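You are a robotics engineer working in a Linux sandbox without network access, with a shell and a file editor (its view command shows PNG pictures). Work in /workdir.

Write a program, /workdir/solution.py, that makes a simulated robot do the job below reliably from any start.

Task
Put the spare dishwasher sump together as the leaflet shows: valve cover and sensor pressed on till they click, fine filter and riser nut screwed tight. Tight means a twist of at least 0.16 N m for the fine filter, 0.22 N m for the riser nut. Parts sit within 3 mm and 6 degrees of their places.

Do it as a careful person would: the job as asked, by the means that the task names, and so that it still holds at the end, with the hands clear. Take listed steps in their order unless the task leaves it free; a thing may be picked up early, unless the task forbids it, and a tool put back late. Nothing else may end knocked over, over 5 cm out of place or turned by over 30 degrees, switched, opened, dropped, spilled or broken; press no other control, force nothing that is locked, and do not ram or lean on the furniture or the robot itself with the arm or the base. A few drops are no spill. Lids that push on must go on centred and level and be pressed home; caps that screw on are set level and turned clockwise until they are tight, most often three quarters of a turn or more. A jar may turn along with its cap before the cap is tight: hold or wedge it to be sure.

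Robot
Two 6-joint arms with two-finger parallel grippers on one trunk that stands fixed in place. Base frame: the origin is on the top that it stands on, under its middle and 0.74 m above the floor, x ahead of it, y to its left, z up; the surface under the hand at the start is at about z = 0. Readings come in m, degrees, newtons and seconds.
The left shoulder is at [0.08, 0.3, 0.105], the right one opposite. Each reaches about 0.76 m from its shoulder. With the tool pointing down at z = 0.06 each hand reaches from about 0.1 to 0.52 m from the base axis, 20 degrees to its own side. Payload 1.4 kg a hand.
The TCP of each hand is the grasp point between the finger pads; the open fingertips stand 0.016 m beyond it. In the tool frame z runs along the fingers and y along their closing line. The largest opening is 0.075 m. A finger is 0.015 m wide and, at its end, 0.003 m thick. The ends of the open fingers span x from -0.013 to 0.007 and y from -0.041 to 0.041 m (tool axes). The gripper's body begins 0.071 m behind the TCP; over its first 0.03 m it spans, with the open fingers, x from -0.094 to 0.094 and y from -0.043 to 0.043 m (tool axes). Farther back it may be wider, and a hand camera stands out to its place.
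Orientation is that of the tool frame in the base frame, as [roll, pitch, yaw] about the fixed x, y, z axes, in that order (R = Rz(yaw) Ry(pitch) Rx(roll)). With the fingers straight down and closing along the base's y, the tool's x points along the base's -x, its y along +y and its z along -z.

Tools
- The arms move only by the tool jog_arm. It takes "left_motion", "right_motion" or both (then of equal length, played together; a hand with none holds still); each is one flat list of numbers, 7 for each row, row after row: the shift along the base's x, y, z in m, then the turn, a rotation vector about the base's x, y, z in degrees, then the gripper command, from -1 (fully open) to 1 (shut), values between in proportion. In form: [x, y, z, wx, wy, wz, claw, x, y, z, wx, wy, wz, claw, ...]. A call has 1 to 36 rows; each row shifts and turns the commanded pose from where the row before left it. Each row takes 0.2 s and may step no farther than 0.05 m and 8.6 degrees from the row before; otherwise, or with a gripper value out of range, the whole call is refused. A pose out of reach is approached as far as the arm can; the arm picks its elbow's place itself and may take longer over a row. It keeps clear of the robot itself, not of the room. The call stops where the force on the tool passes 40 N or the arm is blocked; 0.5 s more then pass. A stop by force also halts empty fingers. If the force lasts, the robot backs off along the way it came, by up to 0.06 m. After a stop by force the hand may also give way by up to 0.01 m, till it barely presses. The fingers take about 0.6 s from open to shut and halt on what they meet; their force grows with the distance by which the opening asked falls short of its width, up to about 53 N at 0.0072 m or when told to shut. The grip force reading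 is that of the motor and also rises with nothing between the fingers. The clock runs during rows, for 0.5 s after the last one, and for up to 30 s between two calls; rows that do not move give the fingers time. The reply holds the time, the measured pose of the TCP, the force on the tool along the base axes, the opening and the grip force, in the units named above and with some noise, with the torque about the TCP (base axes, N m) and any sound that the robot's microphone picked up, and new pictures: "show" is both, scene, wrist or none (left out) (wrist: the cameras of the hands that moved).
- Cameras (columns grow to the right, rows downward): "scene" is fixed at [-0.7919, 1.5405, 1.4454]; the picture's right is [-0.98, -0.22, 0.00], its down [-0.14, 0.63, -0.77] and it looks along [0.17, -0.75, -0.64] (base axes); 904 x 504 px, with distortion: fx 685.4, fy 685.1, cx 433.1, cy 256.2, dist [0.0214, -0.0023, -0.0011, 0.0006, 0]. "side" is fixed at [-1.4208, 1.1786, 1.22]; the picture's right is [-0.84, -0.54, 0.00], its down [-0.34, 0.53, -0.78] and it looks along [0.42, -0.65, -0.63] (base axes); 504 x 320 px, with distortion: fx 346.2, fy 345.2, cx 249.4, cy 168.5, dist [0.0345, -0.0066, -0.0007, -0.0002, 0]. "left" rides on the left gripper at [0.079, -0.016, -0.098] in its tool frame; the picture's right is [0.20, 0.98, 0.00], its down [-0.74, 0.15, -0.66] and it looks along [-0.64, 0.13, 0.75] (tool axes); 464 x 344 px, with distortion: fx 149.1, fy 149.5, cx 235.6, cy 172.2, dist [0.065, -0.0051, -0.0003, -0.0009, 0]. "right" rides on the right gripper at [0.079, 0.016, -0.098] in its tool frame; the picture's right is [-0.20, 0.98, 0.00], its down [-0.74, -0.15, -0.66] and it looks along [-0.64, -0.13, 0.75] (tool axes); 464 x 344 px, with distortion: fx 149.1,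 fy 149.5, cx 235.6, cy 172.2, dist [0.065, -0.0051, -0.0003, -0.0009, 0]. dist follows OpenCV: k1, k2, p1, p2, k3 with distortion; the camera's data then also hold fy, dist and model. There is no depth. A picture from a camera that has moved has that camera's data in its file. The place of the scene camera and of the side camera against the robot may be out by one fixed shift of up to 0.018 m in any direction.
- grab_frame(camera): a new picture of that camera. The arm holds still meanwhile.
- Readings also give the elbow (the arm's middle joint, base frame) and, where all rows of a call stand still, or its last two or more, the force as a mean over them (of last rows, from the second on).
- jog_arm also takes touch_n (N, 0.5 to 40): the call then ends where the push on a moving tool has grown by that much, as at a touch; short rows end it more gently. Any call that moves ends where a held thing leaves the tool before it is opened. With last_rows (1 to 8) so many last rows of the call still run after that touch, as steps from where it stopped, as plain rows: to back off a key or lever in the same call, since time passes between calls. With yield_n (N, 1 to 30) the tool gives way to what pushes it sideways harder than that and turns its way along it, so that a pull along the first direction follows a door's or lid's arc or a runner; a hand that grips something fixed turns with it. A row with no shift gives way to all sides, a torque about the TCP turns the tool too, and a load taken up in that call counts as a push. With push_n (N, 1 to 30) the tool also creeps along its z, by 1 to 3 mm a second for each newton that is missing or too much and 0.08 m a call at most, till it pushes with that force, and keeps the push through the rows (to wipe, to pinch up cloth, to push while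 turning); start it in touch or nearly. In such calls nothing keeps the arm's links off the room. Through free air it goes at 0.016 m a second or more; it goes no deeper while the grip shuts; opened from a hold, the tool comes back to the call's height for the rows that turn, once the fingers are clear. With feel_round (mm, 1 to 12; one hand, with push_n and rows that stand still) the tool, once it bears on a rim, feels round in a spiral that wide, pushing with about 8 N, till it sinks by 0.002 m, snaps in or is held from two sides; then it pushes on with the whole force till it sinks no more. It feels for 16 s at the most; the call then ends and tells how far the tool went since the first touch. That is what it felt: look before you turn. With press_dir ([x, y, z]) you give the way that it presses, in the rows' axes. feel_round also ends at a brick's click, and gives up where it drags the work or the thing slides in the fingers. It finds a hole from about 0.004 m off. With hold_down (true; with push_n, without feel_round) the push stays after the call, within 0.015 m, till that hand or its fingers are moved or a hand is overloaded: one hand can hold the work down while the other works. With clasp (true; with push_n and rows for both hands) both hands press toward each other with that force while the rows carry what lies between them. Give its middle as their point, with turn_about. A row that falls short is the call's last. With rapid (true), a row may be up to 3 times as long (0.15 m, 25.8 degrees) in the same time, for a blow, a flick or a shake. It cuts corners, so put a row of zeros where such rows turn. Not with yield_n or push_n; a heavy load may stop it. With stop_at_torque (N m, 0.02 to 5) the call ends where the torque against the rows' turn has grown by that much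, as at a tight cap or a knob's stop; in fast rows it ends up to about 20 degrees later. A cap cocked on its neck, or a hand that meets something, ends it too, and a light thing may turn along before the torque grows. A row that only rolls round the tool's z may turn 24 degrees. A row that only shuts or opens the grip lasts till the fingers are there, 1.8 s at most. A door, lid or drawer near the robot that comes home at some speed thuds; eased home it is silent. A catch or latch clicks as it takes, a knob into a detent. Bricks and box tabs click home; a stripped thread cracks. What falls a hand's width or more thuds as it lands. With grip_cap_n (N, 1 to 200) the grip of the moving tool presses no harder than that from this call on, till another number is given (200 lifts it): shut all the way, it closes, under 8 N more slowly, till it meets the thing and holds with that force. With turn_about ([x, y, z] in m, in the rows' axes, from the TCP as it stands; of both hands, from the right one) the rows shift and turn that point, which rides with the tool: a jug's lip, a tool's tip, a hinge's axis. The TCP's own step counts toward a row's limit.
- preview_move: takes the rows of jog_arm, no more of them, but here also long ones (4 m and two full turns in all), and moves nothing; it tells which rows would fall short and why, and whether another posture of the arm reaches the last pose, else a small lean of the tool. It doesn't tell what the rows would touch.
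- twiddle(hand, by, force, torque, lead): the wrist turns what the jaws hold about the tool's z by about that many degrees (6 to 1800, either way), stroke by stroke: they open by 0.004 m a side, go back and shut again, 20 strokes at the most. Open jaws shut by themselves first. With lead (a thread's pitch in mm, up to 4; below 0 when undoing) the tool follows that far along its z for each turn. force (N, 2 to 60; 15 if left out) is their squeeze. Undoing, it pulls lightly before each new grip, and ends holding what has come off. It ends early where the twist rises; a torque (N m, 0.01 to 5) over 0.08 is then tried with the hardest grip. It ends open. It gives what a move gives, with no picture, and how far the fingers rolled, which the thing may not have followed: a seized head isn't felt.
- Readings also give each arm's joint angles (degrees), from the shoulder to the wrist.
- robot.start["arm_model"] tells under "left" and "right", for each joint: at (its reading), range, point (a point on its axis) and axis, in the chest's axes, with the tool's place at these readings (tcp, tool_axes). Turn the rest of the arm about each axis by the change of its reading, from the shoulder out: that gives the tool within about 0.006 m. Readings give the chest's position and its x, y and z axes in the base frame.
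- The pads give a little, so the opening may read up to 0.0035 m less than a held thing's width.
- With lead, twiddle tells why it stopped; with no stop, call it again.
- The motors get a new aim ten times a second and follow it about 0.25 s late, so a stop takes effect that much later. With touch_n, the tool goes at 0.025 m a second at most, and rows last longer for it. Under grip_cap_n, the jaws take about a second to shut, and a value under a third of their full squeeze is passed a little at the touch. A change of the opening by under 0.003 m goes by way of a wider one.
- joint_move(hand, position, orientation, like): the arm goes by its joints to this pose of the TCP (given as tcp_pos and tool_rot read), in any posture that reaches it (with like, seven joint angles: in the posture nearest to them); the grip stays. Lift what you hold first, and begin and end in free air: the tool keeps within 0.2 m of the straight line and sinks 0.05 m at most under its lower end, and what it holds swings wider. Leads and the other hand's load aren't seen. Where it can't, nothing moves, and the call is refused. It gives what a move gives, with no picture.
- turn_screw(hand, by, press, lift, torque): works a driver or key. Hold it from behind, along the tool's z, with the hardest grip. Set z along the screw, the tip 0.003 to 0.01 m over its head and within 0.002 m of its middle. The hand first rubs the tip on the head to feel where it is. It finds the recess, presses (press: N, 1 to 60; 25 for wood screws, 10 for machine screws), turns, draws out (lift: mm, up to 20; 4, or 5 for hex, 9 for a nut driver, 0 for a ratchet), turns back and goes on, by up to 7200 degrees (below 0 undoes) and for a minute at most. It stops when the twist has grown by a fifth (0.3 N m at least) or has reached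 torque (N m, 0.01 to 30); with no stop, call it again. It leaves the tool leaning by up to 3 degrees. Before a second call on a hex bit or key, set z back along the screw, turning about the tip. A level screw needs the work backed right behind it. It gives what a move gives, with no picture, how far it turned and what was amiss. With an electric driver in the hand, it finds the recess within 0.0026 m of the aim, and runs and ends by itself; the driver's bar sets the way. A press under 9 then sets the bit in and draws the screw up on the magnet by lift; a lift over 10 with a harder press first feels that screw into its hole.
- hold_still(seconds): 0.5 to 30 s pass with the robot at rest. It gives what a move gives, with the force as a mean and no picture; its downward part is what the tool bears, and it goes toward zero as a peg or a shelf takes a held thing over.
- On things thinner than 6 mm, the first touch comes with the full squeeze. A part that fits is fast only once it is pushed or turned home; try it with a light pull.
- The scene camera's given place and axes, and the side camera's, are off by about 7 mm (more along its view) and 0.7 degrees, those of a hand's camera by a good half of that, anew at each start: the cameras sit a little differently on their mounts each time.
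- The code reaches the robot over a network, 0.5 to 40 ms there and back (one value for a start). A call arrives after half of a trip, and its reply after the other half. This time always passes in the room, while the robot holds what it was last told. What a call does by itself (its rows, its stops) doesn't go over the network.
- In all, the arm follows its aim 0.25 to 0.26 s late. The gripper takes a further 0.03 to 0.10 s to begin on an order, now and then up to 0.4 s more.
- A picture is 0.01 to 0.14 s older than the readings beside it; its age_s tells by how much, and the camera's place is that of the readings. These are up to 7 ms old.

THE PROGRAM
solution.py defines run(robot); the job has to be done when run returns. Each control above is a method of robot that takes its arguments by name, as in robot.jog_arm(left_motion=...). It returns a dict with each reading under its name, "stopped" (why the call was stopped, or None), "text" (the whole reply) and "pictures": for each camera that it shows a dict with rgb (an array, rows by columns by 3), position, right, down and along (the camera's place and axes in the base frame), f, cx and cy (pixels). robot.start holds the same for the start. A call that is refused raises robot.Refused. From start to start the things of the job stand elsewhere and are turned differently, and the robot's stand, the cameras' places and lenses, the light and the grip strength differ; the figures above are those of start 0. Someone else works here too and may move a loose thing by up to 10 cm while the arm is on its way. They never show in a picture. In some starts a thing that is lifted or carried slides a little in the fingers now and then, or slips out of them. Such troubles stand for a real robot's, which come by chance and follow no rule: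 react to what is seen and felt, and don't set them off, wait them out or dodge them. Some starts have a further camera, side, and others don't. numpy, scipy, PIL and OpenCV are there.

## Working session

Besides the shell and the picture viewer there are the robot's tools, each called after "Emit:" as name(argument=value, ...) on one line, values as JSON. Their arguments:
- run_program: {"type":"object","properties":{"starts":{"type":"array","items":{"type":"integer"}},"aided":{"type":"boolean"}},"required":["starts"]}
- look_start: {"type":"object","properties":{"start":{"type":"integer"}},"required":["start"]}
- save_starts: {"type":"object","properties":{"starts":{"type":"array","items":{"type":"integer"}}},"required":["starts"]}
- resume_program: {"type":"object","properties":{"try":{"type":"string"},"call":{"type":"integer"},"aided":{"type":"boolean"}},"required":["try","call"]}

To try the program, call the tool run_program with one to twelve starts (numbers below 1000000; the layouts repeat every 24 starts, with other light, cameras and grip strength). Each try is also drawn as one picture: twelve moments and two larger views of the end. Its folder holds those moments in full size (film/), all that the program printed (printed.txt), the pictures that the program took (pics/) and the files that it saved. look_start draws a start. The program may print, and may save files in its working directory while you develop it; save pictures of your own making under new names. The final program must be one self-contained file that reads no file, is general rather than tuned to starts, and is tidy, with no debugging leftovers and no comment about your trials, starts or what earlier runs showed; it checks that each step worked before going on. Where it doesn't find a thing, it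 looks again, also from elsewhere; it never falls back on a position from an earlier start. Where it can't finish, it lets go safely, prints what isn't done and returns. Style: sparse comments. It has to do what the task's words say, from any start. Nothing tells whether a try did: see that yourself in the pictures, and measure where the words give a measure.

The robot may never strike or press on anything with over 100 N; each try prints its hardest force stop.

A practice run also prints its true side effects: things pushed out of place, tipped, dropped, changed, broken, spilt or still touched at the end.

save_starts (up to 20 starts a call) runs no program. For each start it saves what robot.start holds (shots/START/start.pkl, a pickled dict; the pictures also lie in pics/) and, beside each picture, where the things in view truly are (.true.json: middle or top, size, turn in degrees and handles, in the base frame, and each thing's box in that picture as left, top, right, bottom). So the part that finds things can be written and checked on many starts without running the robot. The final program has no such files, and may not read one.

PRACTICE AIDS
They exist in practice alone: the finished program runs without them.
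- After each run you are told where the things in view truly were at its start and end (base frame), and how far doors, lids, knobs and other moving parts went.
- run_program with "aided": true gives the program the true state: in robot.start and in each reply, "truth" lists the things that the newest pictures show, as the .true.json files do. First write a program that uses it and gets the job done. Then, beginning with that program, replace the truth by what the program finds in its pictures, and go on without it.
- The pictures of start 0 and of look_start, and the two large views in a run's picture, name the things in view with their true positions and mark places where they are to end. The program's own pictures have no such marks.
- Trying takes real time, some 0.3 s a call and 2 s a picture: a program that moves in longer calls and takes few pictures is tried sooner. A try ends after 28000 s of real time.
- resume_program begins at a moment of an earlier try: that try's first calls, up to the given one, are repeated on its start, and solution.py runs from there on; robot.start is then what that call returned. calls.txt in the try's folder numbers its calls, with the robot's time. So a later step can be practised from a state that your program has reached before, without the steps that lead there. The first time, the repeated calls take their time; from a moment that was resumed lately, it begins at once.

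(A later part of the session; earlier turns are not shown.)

```bash
cd /workdir && cat src/00_base.py src/10_linkage.py src/15_shapes.py src/17_parts.py
```

```text
"""Assembles the spare dishwasher sump with two arms and their hand cameras."""
from collections import namedtuple
from copy import copy
from functools import cached_property, reduce
from itertools import product

import cv2
import numpy as np
from numpy.linalg import inv, norm
from scipy.sparse import csr_matrix
from scipy.spatial.transform import Rotation

UP = np.array([0.0, 0.0, 1.0])
DOWN = np.diag([-1.0, 1.0, -1.0])
BENCH = (-0.04, -0.72), (0.58, 0.72)
SPHERE = np.array([p / norm(p) for p in product((-1, 0, 1), repeat=3) if any(p)])
rad, deg = np.radians, np.degrees


class Trouble(Exception):
    pass


def rot(v):
    return cv2.Rodrigues(np.array(v, float))[0]


def rotvec(R):
    return Rotation.from_matrix(R.reshape(-1, 3, 3)).as_rotvec().reshape(R.shape[:-1])


def mended(R):
    return Rotation.from_matrix(R).as_matrix()


def frame(p=(0, 0, 0), R=None):
    T = np.eye(4)
    T[:3, 3] = p
    if R is not None:
        T[:3, :3] = R
    return T


def twist(x):
    return frame(x[:3], rot(x[3:]))


def flat(p, yaw=0.0):
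    return frame(p, rot(UP * yaw))


def nudged(T, x):
    """T shifted by x[:3] and turned about its own origin by x[3:], both in the outer axes."""
    return frame(T[:3, 3] + x[:3], rot(x[3:]) @ T[:3, :3])


def offset(A, B):
    turn = rotvec(B[..., :3, :3] @ A[..., :3, :3].swapaxes(-1, -2))
    return np.concatenate([B[..., :3, 3] - A[..., :3, 3], turn], -1)


def carry(T, P):
    P = np.asarray(P)
    return P @ T[..., :3, :3].swapaxes(-1, -2) + (T[..., None, :3, 3] if P.ndim > 1 else T[..., :3, 3])


def hand_pose(p, yaw=0.0, pitch=0.0, roll=0.0):
    """Fingers down, the camera looking along yaw; pitch swings the fingers the way it looks."""
    return frame(p, rot(UP * yaw) @ rot([0, -pitch, 0]) @ rot([roll, 0, 0]) @ DOWN)


def heading(T):
    return np.arctan2(T[1, 0], T[0, 0])


def hand_yaw(T):
    return np.arctan2(-T[..., 0, 1], T[..., 1, 1])


def wrap(a, period=2 * np.pi):
    return (a + period / 2) % period - period / 2


def unit(v):
    return v / np.maximum(norm(v, axis=-1, keepdims=True), 1e-12)


def cross(a, b):
    return a[..., [1, 2, 0]] * b[..., [2, 0, 1]] - a[..., [2, 0, 1]] * b[..., [1, 2, 0]]


def skew(v):
    return cross(np.eye(3), v[..., None, :])


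def blur(image, sigma):
    return cv2.GaussianBlur(image, (0, 0), sigma)


def sample(image, uv, how=cv2.INTER_LINEAR, border=cv2.BORDER_REPLICATE):
    uv = np.asarray(uv, np.float32)
    out = cv2.remap(image, uv.reshape(-1, uv.shape[-2], 2), None, how, borderMode=border)
    return out.reshape(uv.shape[:-1] + image.shape[2:])
class Linkage:
    """An arm's kinematics, and the errors that lie between its readings and its true pose."""

    JOINTS = [0, 1, 3, 4, 5, 6]
    # joint offsets, pose of the foot, sag of three joints, seat of the camera
    SPREAD = np.repeat([0.006, 0.06, 0.015, 0.015, 0.005, 0.005, 0.005, 0.006], [1, 5, 3, 2, 1, 3, 3, 3])

    def __init__(self, start, side):
        model, chest = start["arm_model"][side], np.array(start["chest position"])
        axes, points, zero, limits = (np.array(model[key], float)[self.JOINTS]
                                      for key in ("axis", "point", "at", "range"))
        self.side, self.sign = side, 1 if side == "left" else -1
        self.axes, self.points = unit(axes), points + chest
        self.zero, self.limits = rad(zero), rad(limits)
        self.tool = frame(model["tcp"] + chest, mended(np.transpose(model["tool_axes"])))
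        self.foot = self.points[0] * [1, 1, 0]
        self.screws = np.zeros((6, 4, 4))
        self.screws[:, :3, :3] = skew(self.axes)
        self.screws[:, :3, 3] = cross(self.points, self.axes)
        self.seat = inv(self.reading(start)) @ camera_pose(start["pictures"][side])
        self.errors = np.zeros(len(self.SPREAD))

    def reading(self, reply):
        turn = Rotation.from_euler("xyz", reply[self.side + "_tool_rot"], degrees=True)
        return frame(reply[self.side + "_tcp_pos"], turn.as_matrix())

    def angles(self, reply):
        near = rad(np.array(reply[self.side + "_joint angles"])[self.JOINTS])
        return self.solve(self.reading(reply), near, self.chain)[0]

    @property
    def mount(self):
        return nudged(self.seat, self.errors[15:])

    def chain(self, q, T=np.eye(4)):
        """The tool's pose as it is read, and a point and the axis of each joint."""
        T = np.broadcast_to(T, q.shape[:-1] + (4, 4))
        points, axes = [], []
        for j, S in enumerate(self.screws):
            points.append(T[..., :3, :3] @ self.points[j] + T[..., :3, 3])
            axes.append(T[..., :3, :3] @ self.axes[j])
            a = (q[..., j] - self.zero[j])[..., None, None]
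            T = T @ (np.eye(4) + np.sin(a) * S + (1 - np.cos(a)) * (S @ S))
        return T @ self.tool, np.stack(points, -2), np.stack(axes, -2)

    def weight(self, q):
        """The torque that the arm's weight puts on the shoulder, elbow and wrist."""
        T, points, axes = self.chain(q)
        middles = np.concatenate([(points[..., 1:4, :] + points[..., 2:5, :]) / 2,
                                  points[..., 5:, :] + 0.03 * T[..., None, :3, 2]], -2)
        pulls = np.outer([-13.7, -9.8, -4.4, -10.8], UP)
        return np.stack([(cross(middles[..., j:, :] - points[..., j + 1, None, :], pulls[j:])
                          * axes[..., j + 1, None, :]).sum((-1, -2)) for j in range(3)], -1)

    def true_chain(self, q):
        bent = q + self.errors[:6]
        bent[..., 1:4] += self.errors[12:15] * self.weight(q)
        return self.chain(bent, frame(self.foot) @ twist(self.errors[6:12]) @ frame(-self.foot))

    def true(self, q):
        return self.true_chain(q)[0]

    def solve(self, goal, near=None, chain=None):
        """The joint readings at which the tool truly has these poses, and whether there are any."""
        if near is None:
            wrist = goal[..., :3, :] @ [-0.044, 0, -0.165, 1] - self.foot
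            bearing = np.arctan2(wrist[..., 1], wrist[..., 0])
            near = np.tile(rad([0.0, 20, 80, 70, 90, 0]), bearing.shape + (1,))
            near[..., 0] = bearing * np.sign(self.axes[0, 2])
            near[..., 5] = wrap(hand_yaw(goal) - bearing) * np.sign(self.axes[5, 2])
        q = np.broadcast_to(near, goal.shape[:-2] + (6,)).copy()
        for _ in range(16):
            T, points, axes = (chain or self.true_chain)(q)
            miss = offset(T, goal) * [1, 1, 1, 0.2, 0.2, 0.2]
            if np.abs(miss).max() < 1e-6:
                break
            J = np.concatenate([cross(axes, T[..., None, :3, 3] - points), 0.2 * axes], -1)
            step = np.linalg.solve(J @ J.swapaxes(-1, -2) + 1e-5 * np.eye(6), J @ miss[..., None])[..., 0]
            q += step / np.maximum(1, np.abs(step).max(-1, keepdims=True) / 0.4)
        return q, norm(miss, axis=-1) < 1e-4

    def reach(self, goal, near=None):
        """Like solve, but the tool leans outward as far as the wrist's limit asks."""
        goal = goal.copy()
        for _ in range(8):
            near, found = self.solve(goal, near)
            excess = np.clip(near[..., 3:4] - self.limits[3, 1] + rad(3), 0, 0.4)
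            if excess.max() < 0.005:
                break
            lean = Rotation.from_rotvec(-0.6 * excess * self.chain(near)[2][..., 3, :])
            goal[..., :3, :3] = lean.as_matrix() @ goal[..., :3, :3]
        return near, found & (self.slack(near) > rad(1.5))

    def slack(self, q):
        return np.minimum(q - self.limits[:, 0], self.limits[:, 1] - q).min(-1)

    def sensitivity(self, q):
        """How the camera's pose changes with each of the errors."""
        T, points, axes = self.true_chain(q)
        eye, zero, R = carry(T, self.mount[:3, 3]), np.zeros((3, 3)), T[:3, :3]
        joints = np.c_[cross(axes, eye - points), axes].T
        foot = np.block([[np.eye(3), -skew(eye - self.foot)], [zero, np.eye(3)]])
        return np.c_[joints, foot, joints[:, 1:4] * self.weight(q), np.block([[R, zero], [zero, R]])]

    def body(self, q, width, load=None):
        """Balls that cover the links, the hand and what it holds: their middles and radii."""
        T, points, axes = self.true_chain(q)
        shares = np.linspace(0, 1, 5)[:, None]
        links = [points[..., j, None, :] * (1 - shares) + points[..., j + 1, None, :] * shares for j in (1, 2)]
        links.append(points[..., 4:5, :] + 0.025 * axes[..., 4:5, :])
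        hand = [(x, y, -0.08, 0.022) for x in (-0.08, -0.044, -0.008) for y in (-0.04, 0, 0.04)]
        hand += [(-0.044, 0, z, 0.038) for z in (-0.115, -0.15, -0.19)]
        hand += [(*self.seat[:3, 3] + [0.005, 0, -0.006], 0.032), (0.03, 0, -0.117, 0.018)]
        hand += [(*p, 0) for cut in FINGER for way in (-1, 1) for p in finger_cut(cut, width, way, 3 + (cut[0] < -0.01))]
        hand = np.array(hand if load is None else hand + list(load))
        return np.concatenate(links + [carry(T, hand[:, :3])], -2), np.r_[[0.048] * 11, hand[:, 3]]
class Solid:
    """A box, or an upright drum, between these bounds (mm) of a frame."""

    def __init__(self, xs, ys, zs, drum=False, pose=np.eye(4)):
        bounds = np.array([xs, ys, zs], float) / 1000
        self.pose, self.half, self.drum = pose @ frame(bounds.mean(1)), np.ptp(bounds, axis=1) / 2, drum

    def at(self, pose):
        moved = copy(self)
        moved.pose = pose @ self.pose
        return moved

    @property
    def top(self):
        return self.pose[2, 3] + np.abs(self.pose[2, :3]) @ self.half

    def skin(self):
        """Points along the top and bottom edges."""
        around = np.array([(np.cos(a), np.sin(a)) for a in np.arange(16) * np.pi / 8])
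        if not self.drum:
            around /= np.abs(around).max(1, keepdims=True)
        return carry(self.pose, np.array([(*p, z) for p in around for z in (-1, 1)]) * self.half)

    def gap(self, P):
        x, y, z = np.moveaxis(np.abs((P - self.pose[:3, 3]) @ self.pose[:3, :3]), -1, 0)
        x, y = (np.hypot(x, y) - self.half[0],) * 2 if self.drum else (x - self.half[0], y - self.half[1])
        z = z - self.half[2]
        outside = np.maximum(x, 0) ** 2 + np.maximum(z, 0) ** 2 + (0 if self.drum else np.maximum(y, 0) ** 2)
        return np.sqrt(outside) + np.minimum(np.maximum(np.maximum(x, y), z), 0)


class Heap:
    """What rises from the marked cells of the bench, its sides leaning inward by the slope."""

    def __init__(self, marked, step, height, slope=0.0):
        outside, inside = (cv2.distanceTransform(m.astype(np.uint8), cv2.DIST_L2, 5) for m in (~marked, marked))
        self.away, self.step, self.height, self.slope = np.clip((outside - inside) * step, -1, 1), step, height, slope

    def gap(self, P):
        i, j = np.moveaxis(np.round((P[..., :2] - BENCH[0]) / self.step).astype(int), -1, 0)
        away = self.away[np.clip(i, 0, len(self.away) - 1), np.clip(j, 0, self.away.shape[1] - 1)]
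        return np.maximum(away + self.slope * P[..., 2], P[..., 2] - self.height)


def drum(radius, zs, x=0, y=0):
    return Solid((x - radius, x + radius), (y - radius, y + radius), zs, True)


def fence(outer, inner, zs):
    (a, b), (c, d) = outer, inner
    return [Solid(xs, ys, zs) for xs, ys in (((c, a), (-b, b)), ((-a, -c), (-b, b)),
                                             ((-a, a), (d, b)), ((-a, a), (-b, -d)))]


def nearby(solids, point, reach):
    return [solid for solid in solids if solid.gap(point) < reach]


def gap(solids, P):
    return reduce(np.minimum, (solid.gap(P) for solid in solids), np.full(P.shape[:-1], 1.0))


# An edge is a row: point, direction, and the colour that grows to its left as seen (zeros for any change).
BRIGHT, ANY = np.full(3, 1 / 3), np.zeros(3)


def edges_along(corners, spacing, colour=BRIGHT):
    rows = []
    for a, b in zip(np.array(corners[:-1], float), np.array(corners[1:], float)):
        for t in np.linspace(0.12, 0.88, int(norm(b - a) / spacing) + 2):
            rows.append(np.r_[(a + t * (b - a)) / 1000, unit(b - a), colour])
    return np.array(rows)


def circle(radius, z, colour, x=0, y=0):
    n = int(10 + 1.2 * radius)
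    c, s = np.cos(np.arange(n) * 2 * np.pi / n), np.sin(np.arange(n) * 2 * np.pi / n)
    return np.c_[(radius * np.c_[c, s, 0 * c] + [x, y, z]) / 1000, -s, c, 0 * c, np.tile(colour, (n, 1))]


def oblong(a, b, z, colour, x=0, y=0, spacing=12):
    turn = [(1, -1), (1, 1), (-1, 1), (-1, -1), (1, -1)]
    return edges_along([(x + i * a, y + j * b, z) for i, j in turn], spacing, colour)


class Shape:
    """What a thing fills and which edges it shows, in its own frame."""

    def __init__(self, solids, lines=()):
        self.solids = solids
        self.lines = np.vstack([np.zeros((0, 9)), *lines])
        self.height = max(solid.top for solid in solids)
        self.radius = max(solid.half[:2].max() for solid in solids)
        self.skin = np.vstack([solid.skin() for solid in solids])

    def at(self, pose):
        return [solid.at(pose) for solid in self.solids]

    def outline(self, eye):
        return self.lines[:0]

    def edges(self, eye):
        rows = np.vstack([self.lines, self.outline(eye)])
        steps = np.geomspace(0.002, 0.07, 16)[:, None, None] * unit(eye - rows[:, :3])
        return rows[gap(self.solids, rows[:, :3] + steps).min(0, initial=1) > -0.0004]


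class Turned(Shape):
    """A stack of drums, each (radius, bottom, top) in mm."""

    def __init__(self, steps, colour, lines=(), extras=()):
        super().__init__([drum(r, zs) for r, *zs in steps] + list(extras), lines)
        self.steps, self.colour = np.array(steps, float), colour
        self.rims = np.vstack([circle(r, z, colour) for r, *zs in steps for z in zs])

    def covers(self, eye, P):
        """Whether the lines of sight through these points meet the part."""
        way, met = P - eye, False
        for r, low, high in self.steps / 1000:
            ends = np.sort((np.array([[low], [high]]) - eye[2]) / (way[:, 2] + 1e-12), axis=0)
            nearest = np.clip(-way[:, :2] @ eye[:2] / (way[:, :2] ** 2).sum(1), *ends)
            met = met | (norm(eye[:2] + nearest[:, None] * way[:, :2], axis=1) < r)
        return met

    def outline(self, eye):
        rows = [self.rims]
        for (r, low, high), way in product(self.steps, (-1, 1)):
            a = np.arctan2(eye[1], eye[0]) + way * np.arccos(min(1, r / 1000 / norm(eye[:2])))
            rows.append(edges_along([(r * np.cos(a), r * np.sin(a), z) for z in (low, high)], 5, self.colour))
        rows = np.vstack(rows)
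        aside = 0.0004 * unit(cross(eye - rows[:, :3], rows[:, 3:6]))
        side = self.covers(eye, rows[:, :3] + aside) * 1 - self.covers(eye, rows[:, :3] - aside)
        rows[:, 3:6] *= side[:, None]
        return rows[side != 0]


class Ball(Turned):
    def edges(self, eye):
        middle = UP * self.radius
        R = Rotation.align_vectors([unit(eye - middle)], [UP])[0].as_matrix()
        rows = circle(1000 * self.radius, 0, self.colour)
        return np.c_[middle + rows[:, :3] @ R.T, rows[:, 3:6] @ R.T, rows[:, 6:]]


WELL, RISER, SEAT, SOCKET = (0, 42), (20, -48), (-28, -12), (-30, -58)
SUMP = Shape(
    [Solid((-62, 62), (-92, 92), (0, 39.5)), *fence((62, 92), (54, 82), (0, 61.5)),
     *fence((62, 92), (58, 88), (0, 65.7)), Solid((62, 120), (-55, 65), (0, 56)), Solid((-88, -62), (-64, -36), (0, 36)),
     drum(10, (0, 81), *RISER), drum(17, (0, 52.3), *RISER), drum(11, (0, 49.3), *SEAT), drum(8.4, (0, 47.3), *SOCKET)],
    [circle(26.8, 39.7, -BRIGHT, *WELL), circle(8.9, 49.3, -BRIGHT, *SEAT), circle(11, 49.3, BRIGHT, *SEAT),
     circle(5.45, 47.3, -BRIGHT, *SOCKET), circle(8.4, 47.3, BRIGHT, *SOCKET), circle(7.3, 81.2, -BRIGHT, *RISER),
     oblong(62, 92, 65.8, BRIGHT), oblong(58.2, 88.1, 65.8, -BRIGHT), oblong(54, 82.1, 61.6, -BRIGHT)])


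TIP = 0.016
# A finger's cuts from the tip up (mm): place along the tool, its back edge, its thickness.
FINGER = np.array([(16, -6, 2.5), (8, -11, 4), (0, -17, 5.5), (-13, -29, 8), (-25, -38, 13), (-38, -48, 19),
                   (-50, -66, 25), (-58, -90, 26), (-72, -90, 26)]) / 1000


def finger_cut(cut, width, way, count=2):
    z, back, thick = cut
    return [(x, way * (width / 2 + y), z) for x in np.linspace(back, 0.006, count) for y in (0, thick)]
# A paint is a range of hues (degrees), a range of colour depths and, if given, the most light.
PLAIN, RED, GREEN = ((0, 360), (0, 0.25)), ((-25, 15), (0.7, 9)), ((115, 170), (0.45, 9))
TRAYS = [(((58, 105), (0.13, 0.6)), Shape([Solid((-110, 110), (-100, 100), (0, 4)), *fence((110, 100), (104, 94), (0, 14)),
                                          drum(12, (0, 8), -72, -62), drum(12, (0, 8), -72, 62)])),
         (((-150, -105), (0.22, 0.75)), Shape([Solid((-110, 110), (-100, 100), (0, 4)), *fence((110, 100), (104, 94), (0, 16)),
                                              Solid((72, 78), (-75, 75), (0, 12)), Solid((-16, -10), (-75, 75), (0, 12)),
                                              drum(15, (0, 12), -75, 0)]))]


UPRIGHT, LYING, INVERTED = 0, 90, 180


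class Part:
    """A loose part: its looks, its place in the sump's frame, and how it is held (mm, N)."""

    def __init__(self, name, shape, paint, home, grip, depth, width, squeeze, entry, drop, rests=(UPRIGHT,), folds=24):
        self.name, self.shape, self.paint, self.squeeze, self.rests, self.folds = name, shape, paint, squeeze, rests, folds
        self.home, self.grip = frame(np.array(home) / 1000), frame(np.array(grip) / 1000)
        self.depth, self.width, self.entry, self.drop = np.array([depth, width, entry, drop]) / 1000
        self.pose = None

    @property
    def middle(self):
        return carry(self.pose, UP * self.shape.height / 2)

    @property
    def tilt(self):
        return deg(np.arccos(np.clip(self.pose[2, 2], -1, 1)))

    def laid(self, spot, yaw, tilt):
        """The pose in which the part, so tilted, touches the level of this spot."""
        pose = frame(spot, rot(UP * yaw) @ rot([0, rad(tilt), 0]))
        return frame(UP * (spot[2] - carry(pose, self.shape.skin)[:, 2].min())) @ pose

    def holds(self, tilts):
        """Poses of the gripping hand in the part's frame, tilted from its axis by these angles."""
        holds = []
        for tilt, yaw in product(rad(tilts), rad([90, -90] if self.folds == 1 else [0])):
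            depth = np.interp(abs(tilt), rad([0, 35, 60, 90, 130]), [self.depth, self.depth - 0.003, 0.003, 0.005, 0.0008])
            holds.append(self.grip @ hand_pose((0, 0, 0), yaw, tilt) @ frame(UP * (depth - TIP)))
        return np.array(holds)

    def spins(self, pose):
        """The poses in which the part looks the same."""
        if self.folds > 2:
            pose = pose @ flat((0, 0, 0), np.arctan2(pose[2, 1], pose[2, 0] + 1e-6))
        return pose @ np.array([flat((0, 0, 0), 2 * np.pi * k / self.folds) for k in range(self.folds)])


def parts():
    red, orange, yellow, green, blue = 0.7 * np.array([(1, -1, 0), (1, 0, -1), (0.3, 0.7, -1), (-1, 1, 0), (-1, 0, 1)])
    seal = Turned([(15.5, 0, 1.5), (17, 1.5, 7), (15.5, 7, 8.5)], red, [circle(11, 8.5, -red)])
    sensor = Turned([(5, 0, 7), (8, 7, 19)], green, [circle(3.8, 19, -green)])
    cover = Turned([(15, 0, 16)], yellow, [circle(11.5, 0, -BRIGHT)])
    plate = Shape([Solid((-57, 57), (-87, 87), (0, 1.9)), Solid((-37, -30.4), (-29, 3.4), (0, 20))],
                  [oblong(57, 87, 2, BRIGHT, spacing=8), circle(24.5, 2, -BRIGHT, *WELL), circle(12, 2, -BRIGHT, *RISER),
                   *(oblong(3.3, 16.2, z, -BRIGHT, -33.7, -12.8, 5) for z in (2, 20))])
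    nut = Turned([(18.7, 0, 18)], ANY, [circle(11.7, z, -BRIGHT) for z in (0, 18)])
    mesh = Turned([(24, 0, 50), (29.6, 50, 52.5), (26.7, 52.5, 67.5)], ANY, [circle(20.4, 67.5, -BRIGHT)])
    strainer = Turned([(18.5, 0, 31), (25.2, 31, 33.5)], blue, [oblong(16, 3.5, z, ANY, spacing=3) for z in (33.6, 50)],
                      [Solid((-16, 16), (-3.5, 3.5), (33.5, 49.9))])
    anyhow = UPRIGHT, LYING, INVERTED
    return [Part("riser seal", seal, RED, (*RISER, 52.3), (0, 13, 4.2), 3, 6, 12, 81, 28.5),
            Part("valve ball", Ball([(8, 0, 16)], orange), ((43, 72), (0.8, 9)), (*SEAT, 40), (0, 0, 8), 6, 16, 30, 49.3, 8.5),
            Part("water sensor", sensor, GREEN, (*SOCKET, 40.3), (0, 0, 13), 5, 16, 40, 47.3, 0, anyhow),
            Part("valve cover", cover, ((76, 100), (0.6, 9)), (*SEAT, 42), (0, 0, 9), 6, 30, 40, 57, 0, anyhow),
            Part("sieve plate", plate, PLAIN, (0, 0, 61.6), (-33.7, -12.8, 12), 8, 6.6, 60, 81, 0, folds=1),
            Part("riser nut", nut, (*PLAIN, 4.6), (*RISER, 63.6), (0, 0, 10), 7, 37.4, 60, 81, 0, (UPRIGHT, LYING)),
            Part("fine filter", mesh, PLAIN, (*WELL, 13.6), (0, 0, 61), 7, 53.4, 60, 63.6, 0, anyhow),
            Part("coarse strainer", strainer, ((-150, -110), (0.75, 9)), (*WELL, 50), (0, 0, 43), 8, 7, 40, 81, 0,
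                 (UPRIGHT, LYING), 2)]
```

```bash
cd /workdir && cat src/20_view.py src/30_calibrate.py src/35_fit.py src/36_find.py
```

```text
def camera_pose(picture):
    return frame(picture["position"], mended(np.transpose([picture[k] for k in ("right", "down", "along")])))


class View:
    """A hand camera's picture, with the pose that it was truly taken from."""

    def __init__(self, arm, arms, reply):
        picture = reply["pictures"][arm.side]
        self.arm, self.q, self.width = arm, arm.angles(reply), reply[arm.side + "_grip_width"]
        self.others = [(other, other.angles(reply)) for other in arms if other is not arm]
        self.colours = np.asarray(picture["rgb"], np.float32)
        self.focus = np.array([picture["f"], picture.get("fy", picture["f"])])
        self.centre = np.array([picture["cx"], picture["cy"]])
        self.dist = np.array(picture.get("dist", np.zeros(5)), float)
        self.slop = np.zeros(6)
        self.update()

    def update(self):
        self.pose = nudged(self.arm.true(self.q) @ self.arm.mount, self.slop)
        self.hand = self.pose @ inv(self.arm.mount)
        self.eye = self.pose[:3, 3]

    def local(self, P):
        return (P - self.eye) @ self.pose[:3, :3]

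    def pixels(self, X):
        k1, k2, p1, p2, _ = self.dist
        x, y = (X[..., i] / np.maximum(X[..., 2], 1e-4) for i in (0, 1))
        r2 = np.minimum(x * x + y * y, 7)
        k = 1 + k1 * r2 + k2 * r2 * r2
        return np.stack([x * k + 2 * p1 * x * y + p2 * (r2 + 2 * x * x),
                         y * k + 2 * p2 * x * y + p1 * (r2 + 2 * y * y)], -1) * self.focus + self.centre

    def project(self, P):
        return self.pixels(self.local(np.asarray(P)))

    def shows(self, P, screens=()):
        """Which of these points neither the robot nor these solids hide."""
        uv = self.project(P)
        seen = sample(self.open, uv[None], cv2.INTER_NEAREST, cv2.BORDER_CONSTANT)[0] if len(P) else np.zeros(0)
        steps = np.geomspace(0.003, 0.09, 16)[:, None, None] * unit(self.eye - P)
        return (seen > 0) & (self.local(P)[:, 2] > 0.02) & (gap(screens, P + steps).min(0) > 0)

    def pixel_size(self, P):
        """How much of a level surface one pixel covers at these points."""
        X = self.local(P)
        size = X[..., 2] * norm(X, axis=-1) / np.maximum(self.eye[2] - P[..., 2], 1e-3) / self.focus[0]
        return np.where(X[..., 2] > 0.02, size, np.inf)

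    @cached_property
    def open(self):
        """The pixels that the robot itself leaves free."""
        free = np.zeros(self.colours.shape[:2], np.uint8)
        free[3:-3, 3:-3] = 1
        hulls = [finger_cut(a, self.width, way) + finger_cut(b, self.width, way)
                 for a, b in zip(FINGER, FINGER[1:]) for way in (-1, 1)]
        for hull in hulls + [list(product((-0.09, 0.008), (-0.06, 0.06), (-0.063, -0.14)))]:
            uv = np.clip(self.project(carry(self.hand, hull)), -500, 1000)
            cv2.fillConvexPoly(free, cv2.convexHull(uv.round().astype(np.int32)), 0)
        balls = [ball for arm, q in self.others for ball in zip(*arm.body(q, 0.075))]
        for middle, radius in balls + list(zip(*self.arm.body(self.q, self.width)))[:5]:
            uv = self.local(middle + max(radius, 0.008) * SPHERE)
            uv = self.pixels(uv[uv[:, 2] > 0.01])
            if len(uv) > 2:
                cv2.fillConvexPoly(free, cv2.convexHull(np.clip(uv, -500, 1000).astype(np.int32)), 0)
        return cv2.erode(free, np.ones((3, 3), np.uint8))

    @cached_property
    def light(self):
        return np.log(self.colours.mean(-1) + 8)

    @cached_property
    def tints(self):
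        logs = np.log(blur(self.colours, 1.0) + 4)
        return logs[..., 0] - logs[..., 1], logs[..., 1] - logs[..., 2]

    def paint(self, hues, depths, lightest=9):
        """The pixels whose hue (degrees) and depth of colour lie in these ranges."""
        depth, hue = cv2.cartToPolar(*self.tints, angleInDegrees=True)
        return (((hue - hues[0]) % 360 <= hues[1] - hues[0]) & (depth >= depths[0]) & (depth < depths[1])
                & (self.light < lightest)).astype(np.float32)

    @cached_property
    def wood(self):
        a, b = self.tints
        brown = (a > 0.25) & (a < 0.95) & (b > 0.12) & (b < 0.9) & (a < 2.2 * b + 0.1) & (b < 1.35 * a)
        return cv2.erode((brown & (self.light > 3.3)).astype(np.uint8), np.ones((5, 5), np.uint8))


def lattice(low, high, step, z=0.0):
    xs, ys = np.arange(low[0], high[0], step), np.arange(low[1], high[1], step)
    return np.stack(np.broadcast_arrays(xs[:, None], ys[None, :], z), -1)
def grain(view, grid, step):
    """The bench top's wood grain as this view shows it from above, and where it shows."""
    uv = view.project(grid)
    seen = sample(view.wood, uv, cv2.INTER_NEAREST, cv2.BORDER_CONSTANT) & (view.pixel_size(grid) < 0.0045)
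    seen = seen.astype(np.float32)
    shade = sample(view.light, uv, cv2.INTER_CUBIC) * seen
    fine, coarse = (blur(shade, s / step) / (blur(seen, s / step) + 1e-4) for s in (0.0012, 0.005))
    return (fine - coarse) * seen, seen


def best_shift(patch, window):
    """Where the patch lies in the window, from its middle, and how firmly in each direction."""
    score = cv2.matchTemplate(window, patch, cv2.TM_CCOEFF_NORMED)
    at = np.array(np.unravel_index(score.argmax(), score.shape))
    if score.max() < 0.6 or at.min() == 0 or at.max() == len(score) - 1:
        return None
    n = score[at[0] - 1:at[0] + 2, at[1] - 1:at[1] + 2]
    mixed = (n[0, 2] + n[2, 0] - n[2, 2] - n[0, 0]) / 4
    curve = np.array([[2 * n[1, 1] - n[2, 1] - n[0, 1], mixed], [mixed, 2 * n[1, 1] - n[1, 2] - n[1, 0]]])
    firm, ways = np.linalg.eigh(curve)
    if firm[0] < 1e-4:
        return None
    rest = np.linalg.solve(curve, [n[2, 1] - n[0, 1], n[1, 2] - n[1, 0]]) / 2
    if np.abs(rest).max() > 1.2:
        return None
    return at - len(score) // 2 + rest, (ways * np.sqrt(firm / max(1 - n[1, 1], 0.05))).T


def match_grain(views, step, half, reach):
    grid = lattice(*BENCH, step)
    h, r = int(half / step), int(np.ceil(reach / step))
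    maps, whole = [], []
    for view in views:
        texture, seen = grain(view, grid, step)
        maps.append(np.pad(texture, h + r))
        whole.append(cv2.blur(seen, (2 * h + 1, 2 * h + 1))[::h, ::h] > 0.93)
    matches = []
    for i, view in enumerate(views):
        others = sorted(set(range(len(views))) - {i}, key=lambda j: -(whole[i] & whole[j]).sum())
        for j in others[:4] + others[4:30:3]:
            cells = np.argwhere(whole[i] & whole[j]) * h
            for a, b in cells[::len(cells) // 40 + 1]:
                found = best_shift(maps[i][a + r:a + r + 2 * h + 1, b + r:b + r + 2 * h + 1],
                                   maps[j][a:a + 2 * (h + r) + 1, b:b + 2 * (h + r) + 1])
                if found:
                    there = grid[a, b] + np.r_[found[0] * step, 0]
                    matches.append(((i, j), (view.local(grid[a, b]), views[j].local(there)), found[1] / step))
    if len(matches) < 100:
        raise Trouble("the bench top shows too little to calibrate the arms")
    return [np.array(column) for column in zip(*matches)]


def adjust(arms, views, pairs, rays, firmness):
    """Fits the arms' errors so that all views agree on where the grain lies."""
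    n, size = len(views), len(Linkage.SPREAD)
    spread = np.concatenate([Linkage.SPREAD] * len(arms) + [np.repeat([0.0004, 0.0012], 3)] * n)
    rows = np.broadcast_to(np.arange(2 * len(pairs)).reshape(-1, 1, 2, 1), (len(pairs), 2, 2, 6))
    columns = np.broadcast_to(pairs[..., None, None] * 6 + np.arange(6), rows.shape)
    heights = np.array([view.eye[2] for view in views])[pairs].mean(1)
    for tolerance in np.maximum(0.3, 18 * 0.5 ** np.arange(11)):
        poses = np.array([view.pose for view in views])[pairs]
        ways, eyes = np.einsum("nkij,nkj->nki", poses[..., :3, :3], rays), poses[..., :3, 3]
        sight = -ways * eyes[..., 2:] / ways[..., 2:]
        # measured against the cameras' height, or shrinking the world would fit best
        firm = firmness * (heights / eyes[..., 2].mean(1))[:, None, None]
        miss = np.einsum("nij,nj->ni", firm, -np.diff(eyes + sight, axis=1)[:, 0, :2])
        onto = firm[:, None] @ (np.eye(3)[:2] - (ways[..., :2] / ways[..., 2:])[..., None] * UP)
        J = np.concatenate([onto, -onto @ skew(sight)], -1) * np.array([1, -1])[:, None, None]
        J[..., 2] -= (miss / eyes[..., 2].sum(1, keepdims=True))[:, None]
        weight = 0.6 / np.sqrt(tolerance ** 2 + (miss ** 2).sum(1))
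        J = csr_matrix(((J * weight[:, None, None, None]).ravel(), (rows.ravel(), columns.ravel())),
                       (2 * len(pairs), 6 * n))
        effect = np.c_[np.zeros((6 * n, size * len(arms))), np.eye(6 * n)]
        for k, view in enumerate(views):
            first = size * arms.index(view.arm)
            effect[6 * k:6 * k + 6, first:first + size] = view.arm.sensitivity(view.q)
        state = np.concatenate([arm.errors for arm in arms] + [view.slop for view in views])
        state -= np.linalg.solve(effect.T @ (J.T @ J).toarray() @ effect + np.diag(spread ** -2),
                                 effect.T @ (J.T @ (miss * weight[:, None]).ravel()) + state / spread ** 2)
        for k, arm in enumerate(arms):
            arm.errors = state[size * k:size * (k + 1)]
        for view, slop in zip(views, state[size * len(arms):].reshape(n, 6)):
            view.slop = slop
            view.update()
    return np.median(norm(miss, axis=1))


def calibrate(arms, views, rough):
    for stage in ((0.002, 0.024, 0.04), (0.0015, 0.018, 0.008), (0.0012, 0.016, 0.004))[0 if rough else 1:]:
        miss = adjust(arms, views, *match_grain(views, *stage))
    return miss
def trace(view, rows, reach):
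    """Where these edges really lie in the picture, their normals there, and how clear they are."""
    uv = view.project(rows[:, :3])
    along = unit(view.project(rows[:, :3] + 1e-4 * rows[:, 3:6]) - uv)
    normal = along[:, ::-1] * [1, -1]
    steps = np.arange(-reach - 0.5, reach + 0.51, 0.5)
    profile = np.mean([sample(view.colours, (uv + a * along)[:, None] + steps[:, None] * normal[:, None],
                              cv2.INTER_CUBIC) for a in (-0.8, 0, 0.8)], 0)
    change = profile[:, 2:] - profile[:, :-2]
    slope = np.where(rows[:, 6:].any(1)[:, None], np.einsum("nsc,nc->ns", change, rows[:, 6:]),
                     norm(change, axis=-1) / 1.7)
    peak = np.clip((slope * np.exp(-0.5 * (steps[1:-1] / reach) ** 2)).argmax(1), 1, len(steps) - 4)
    a, b, c = (slope[np.arange(len(rows)), peak + k] for k in (-1, 0, 1))
    shift = 0.25 * (a - c) / np.minimum(a - 2 * b + c, -1e-6)
    clear = np.clip(b / (profile.mean((1, 2)) + 20) / 0.1, 0, 1) ** 2 * (np.abs(shift) < 0.6)
    return uv + (steps[peak + 1] + np.clip(shift, -0.6, 0.6))[:, None] * normal, normal, clear


def visible_edges(shape, pose, view, screens):
    rows = shape.edges(carry(inv(pose), view.eye))
    seen = np.c_[carry(pose, rows[:, :3]), rows[:, 3:6] @ pose[:3, :3].T, rows[:, 6:]]
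    keep = view.shows(seen[:, :3], screens)
    return rows[keep, :3], seen[keep]


Fit = namedtuple("Fit", "pose share merit")


def fit(shape, pose, views, spread, reaches=(4, 2.5, 1.5), screens=(), axes=np.eye(3)):
    """The pose near this one at which the shape's edges meet the pictures'."""
    basis, x, start = np.kron(np.eye(2), axes) * spread, np.zeros(6), pose
    for reach in reaches:
        marks = [(view, P, *trace(view, rows, reach)) for view in views
                 for P, rows in [visible_edges(shape, pose, view, screens)] if len(P)]
        if sum(len(mark[1]) for mark in marks) < 8:
            return Fit(pose, 0.0, -np.inf)
        clear = np.concatenate([mark[-1] for mark in marks])
        for softness in (reach / 2, reach / 4, reach / 4):
            miss, J = [], []
            for view, P, target, normal, _ in marks:
                P = carry(pose, P)
                uv = view.project(P)
                slope = ((view.project(P + 1e-5 * np.eye(3)[:, None]) - uv) * normal).sum(-1).T / 1e-5
                miss.append(((uv - target) * normal).sum(1))
                J.append(np.c_[slope, cross(P - pose[:3, 3], slope)] @ basis)
            miss, J = np.concatenate(miss), np.vstack(J)
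            weighted = J.T * clear / (softness ** 2 + miss ** 2) / 2
            x -= np.linalg.solve(weighted @ J + np.eye(6), weighted @ miss + x)
            pose = nudged(start, basis @ x)
    met = (clear > 0.3) & (np.abs(miss) < 0.8)
    return Fit(pose, met.mean(), met.sum() - 0.4 * len(met))


def top_view(views, grid, image=lambda view: view.colours):
    """The median of what the views show at these points, and how many show each."""
    layers = []
    for view in views:
        uv = view.project(grid)
        seen = sample(view.open, uv, cv2.INTER_NEAREST, cv2.BORDER_CONSTANT) & (view.pixel_size(grid) < 0.004)
        if seen.any():
            layer = sample(image(view), uv).reshape(grid.shape[:2] + (-1,))
            layers.append(np.where(seen[..., None], layer, np.float32(np.inf)))
    layers = np.sort(layers, axis=0)
    count = np.isfinite(layers[..., :1]).sum(0)
    middle = np.take_along_axis(layers, np.stack([np.maximum(count - 1, 0) // 2, count // 2]), 0).mean(0)
    return np.where(count > 0, middle, 0), count[..., 0]


def search(shape, views, height=0.0, step=0.003):
    """The level pose at which the shape's edges stand out most in the top views."""
    levels, scores = np.round(shape.lines[:, 2] / 0.008), 0
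    r = int(norm(shape.lines[:, :2], axis=1).max() / step) + 3
    yaws = rad(np.arange(0, 360, 3))
    for level in np.unique(levels):
        rows = shape.lines[levels == level]
        grid = lattice(*BENCH, step, height + rows[:, 2].mean())
        layer = np.log(top_view(views, grid)[0] @ BRIGHT + 20).astype(np.float32)
        slopes = np.dstack([np.tanh(g / 0.1) for g in np.gradient(blur(layer, 0.8))])
        slopes, found = np.pad(slopes, ((r, r), (r, r), (0, 0))), np.zeros((len(yaws),) + layer.shape, np.float32)
        for total, yaw in zip(found, yaws):
            R = rot(UP * yaw)
            places = np.round(rows[:, :3] @ R.T / step).astype(int) + r
            lefts = cross(UP, rows[:, 3:6] @ R.T) * rows[:, 6:].sum(1, keepdims=True)
            kernel = np.zeros((2 * r + 1, 2 * r + 1, 2), np.float32)
            np.add.at(kernel, (places[:, 0], places[:, 1]), lefts[:, :2])
            total += cv2.matchTemplate(slopes, kernel, cv2.TM_CCORR)
        scores = scores + found
    k, i, j = np.unravel_index(scores.argmax(), scores.shape)
    return flat((*grid[i, j, :2], height), yaws[k])
def closest(views, point, screens=(), count=6):
    showing = [view for view in views if view.shows(point[None], screens)[0]]
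    return sorted(showing, key=lambda view: norm(view.eye - point))[:count]


def coverage(views, grid, paint):
    """How much of what the views show at these points has this paint."""
    painted = total = 0
    for view in views:
        uv = view.project(grid)
        weight = sample(view.open, uv, cv2.INTER_NEAREST, cv2.BORDER_CONSTANT) / np.maximum(view.pixel_size(grid), 0.002) ** 2
        painted, total = painted + weight * sample(view.paint(*paint), uv), total + weight
    return (painted / (total + 2e4)).astype(np.float32)


def morphed(marked, *steps):
    """The mask after growing (above 0) or shrinking by each of these numbers of cells."""
    marked = marked.astype(np.uint8)
    for cells in steps:
        disc = cv2.getStructuringElement(cv2.MORPH_ELLIPSE, (2 * abs(cells) + 1,) * 2)
        marked = (cv2.dilate if cells > 0 else cv2.erode)(marked, disc)
    return marked > 0


def outlines(marked):
    return cv2.findContours(marked.T.astype(np.uint8), cv2.RETR_EXTERNAL, cv2.CHAIN_APPROX_NONE)[0]


def walls(views, known):
    """The walls and the leaflet: the broad colourless things behind the work."""
    grid = lattice(*BENCH, 0.004)
    plain = (coverage(views, grid, ((0, 360), (0.2, 9))) < 0.5) & (gap(known, grid + 0.02 * UP) > 0.03)
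    behind = np.cumprod(morphed(plain, 2, -14, 12)[::-1], 0)[::-1] * (grid[..., 0] > 0.12)
    return Heap(morphed(morphed(behind, 5) & plain, 2), 0.004, 1.0)


def cloths(views, known):
    grid = lattice(*BENCH, 0.003, 0.012)
    dyed = morphed(coverage(views, grid, RED) + coverage(views, grid, GREEN) > 0.15, -2, 2)
    broad = [line[..., ::-1].copy() for line in outlines(dyed) if cv2.contourArea(line) > 300]
    marked = cv2.drawContours(np.zeros(dyed.shape, np.uint8), broad, -1, 1, cv2.FILLED)
    return Heap(morphed(marked, 8, -7) & (gap(known, grid) > 0.004), 0.003, 0.06, 0.3)


def tray(views, paint):
    """The pose of the tray that has this paint, if it shows."""
    grid = lattice(*BENCH, 0.002, 0.012)
    for line in outlines(morphed(coverage(views, grid, paint) > 0.45, -1, 3, -2)):
        middle, size, turn = cv2.minAreaRect(line)
        if 85 < min(size) and max(size) < 130:
            return flat((*0.002 * np.array(middle) + BENCH[0], 0), wrap(rad(turn), np.pi / 2))


def blobs(part, views, grid, known):
    """The points of the grid, clear of the known things, where the part's paint makes the best spots of its size."""
    radius = part.shape.radius
    apart = norm(lattice((-20, -20), (21, 21), 1), axis=-1) * (grid[1, 0, 0] - grid[0, 0, 0])
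    inside, around = apart < 0.9 * radius, (apart > radius + 0.004) & (apart < radius + 0.014)
    if part.shape.height < 0.6 * radius:
        inside, around = inside & (apart > 0.65 * radius), around | (apart < 0.45 * radius)
    score = cv2.filter2D(coverage(views, grid, part.paint), -1, inside / inside.sum() - around / around.sum())
    peaks = (score == cv2.dilate(score, np.ones((11, 11), np.uint8))) & (score > 0.15)
    points = grid[peaks][np.argsort(-score[peaks])]
    return points[gap(known, points) > 0][:3]


def painted(part, pose, views, screens):
    """The share of the part's side that shows its paint."""
    turn = np.linspace(0, 2 * np.pi, 12, endpoint=False)
    P = np.vstack([np.c_[0.8 * r * np.cos(turn), 0.8 * r * np.sin(turn), 0 * turn + (low + high) / 2]
                   for r, low, high in part.shape.steps / 1000])
    P = carry(pose, P)
    shares = [sample(view.paint(*part.paint), view.project(P)[None])[0, view.shows(P, screens)] for view in views]
    return np.concatenate(shares + [[0]]).mean()


def best_fit(shape, poses, *details):
    return max((fit(shape, pose, *details) for pose in poses), key=lambda found: found.merit)


def stance(part, point, views, screens):
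    """How the part stands or lies at about this point."""
    shape = part.shape
    poses = [frame(point, rot(UP * yaw) @ rot([0, rad(tilt), 0])) @ frame(-UP * shape.height / 2)
             for tilt in part.rests for yaw in rad(range(0, 360 if tilt == LYING else 1, 40))]
    pose = best_fit(shape, poses, views, [0.006] * 3 + [0.03, 0.03, 0.3], (6, 3, 2), screens).pose
    if part.folds == 2:
        poses = [pose @ flat((0, 0, 0), spin) for spin in rad(range(0, 180, 6))]
        pose = best_fit(shape, poses, views, [0.0005] * 3 + [0.01] * 3, (1.5,), screens).pose
    return fit(shape, pose, views, [0.003] * 3 + [0.05] * 3, (2, 1.5), screens)
```

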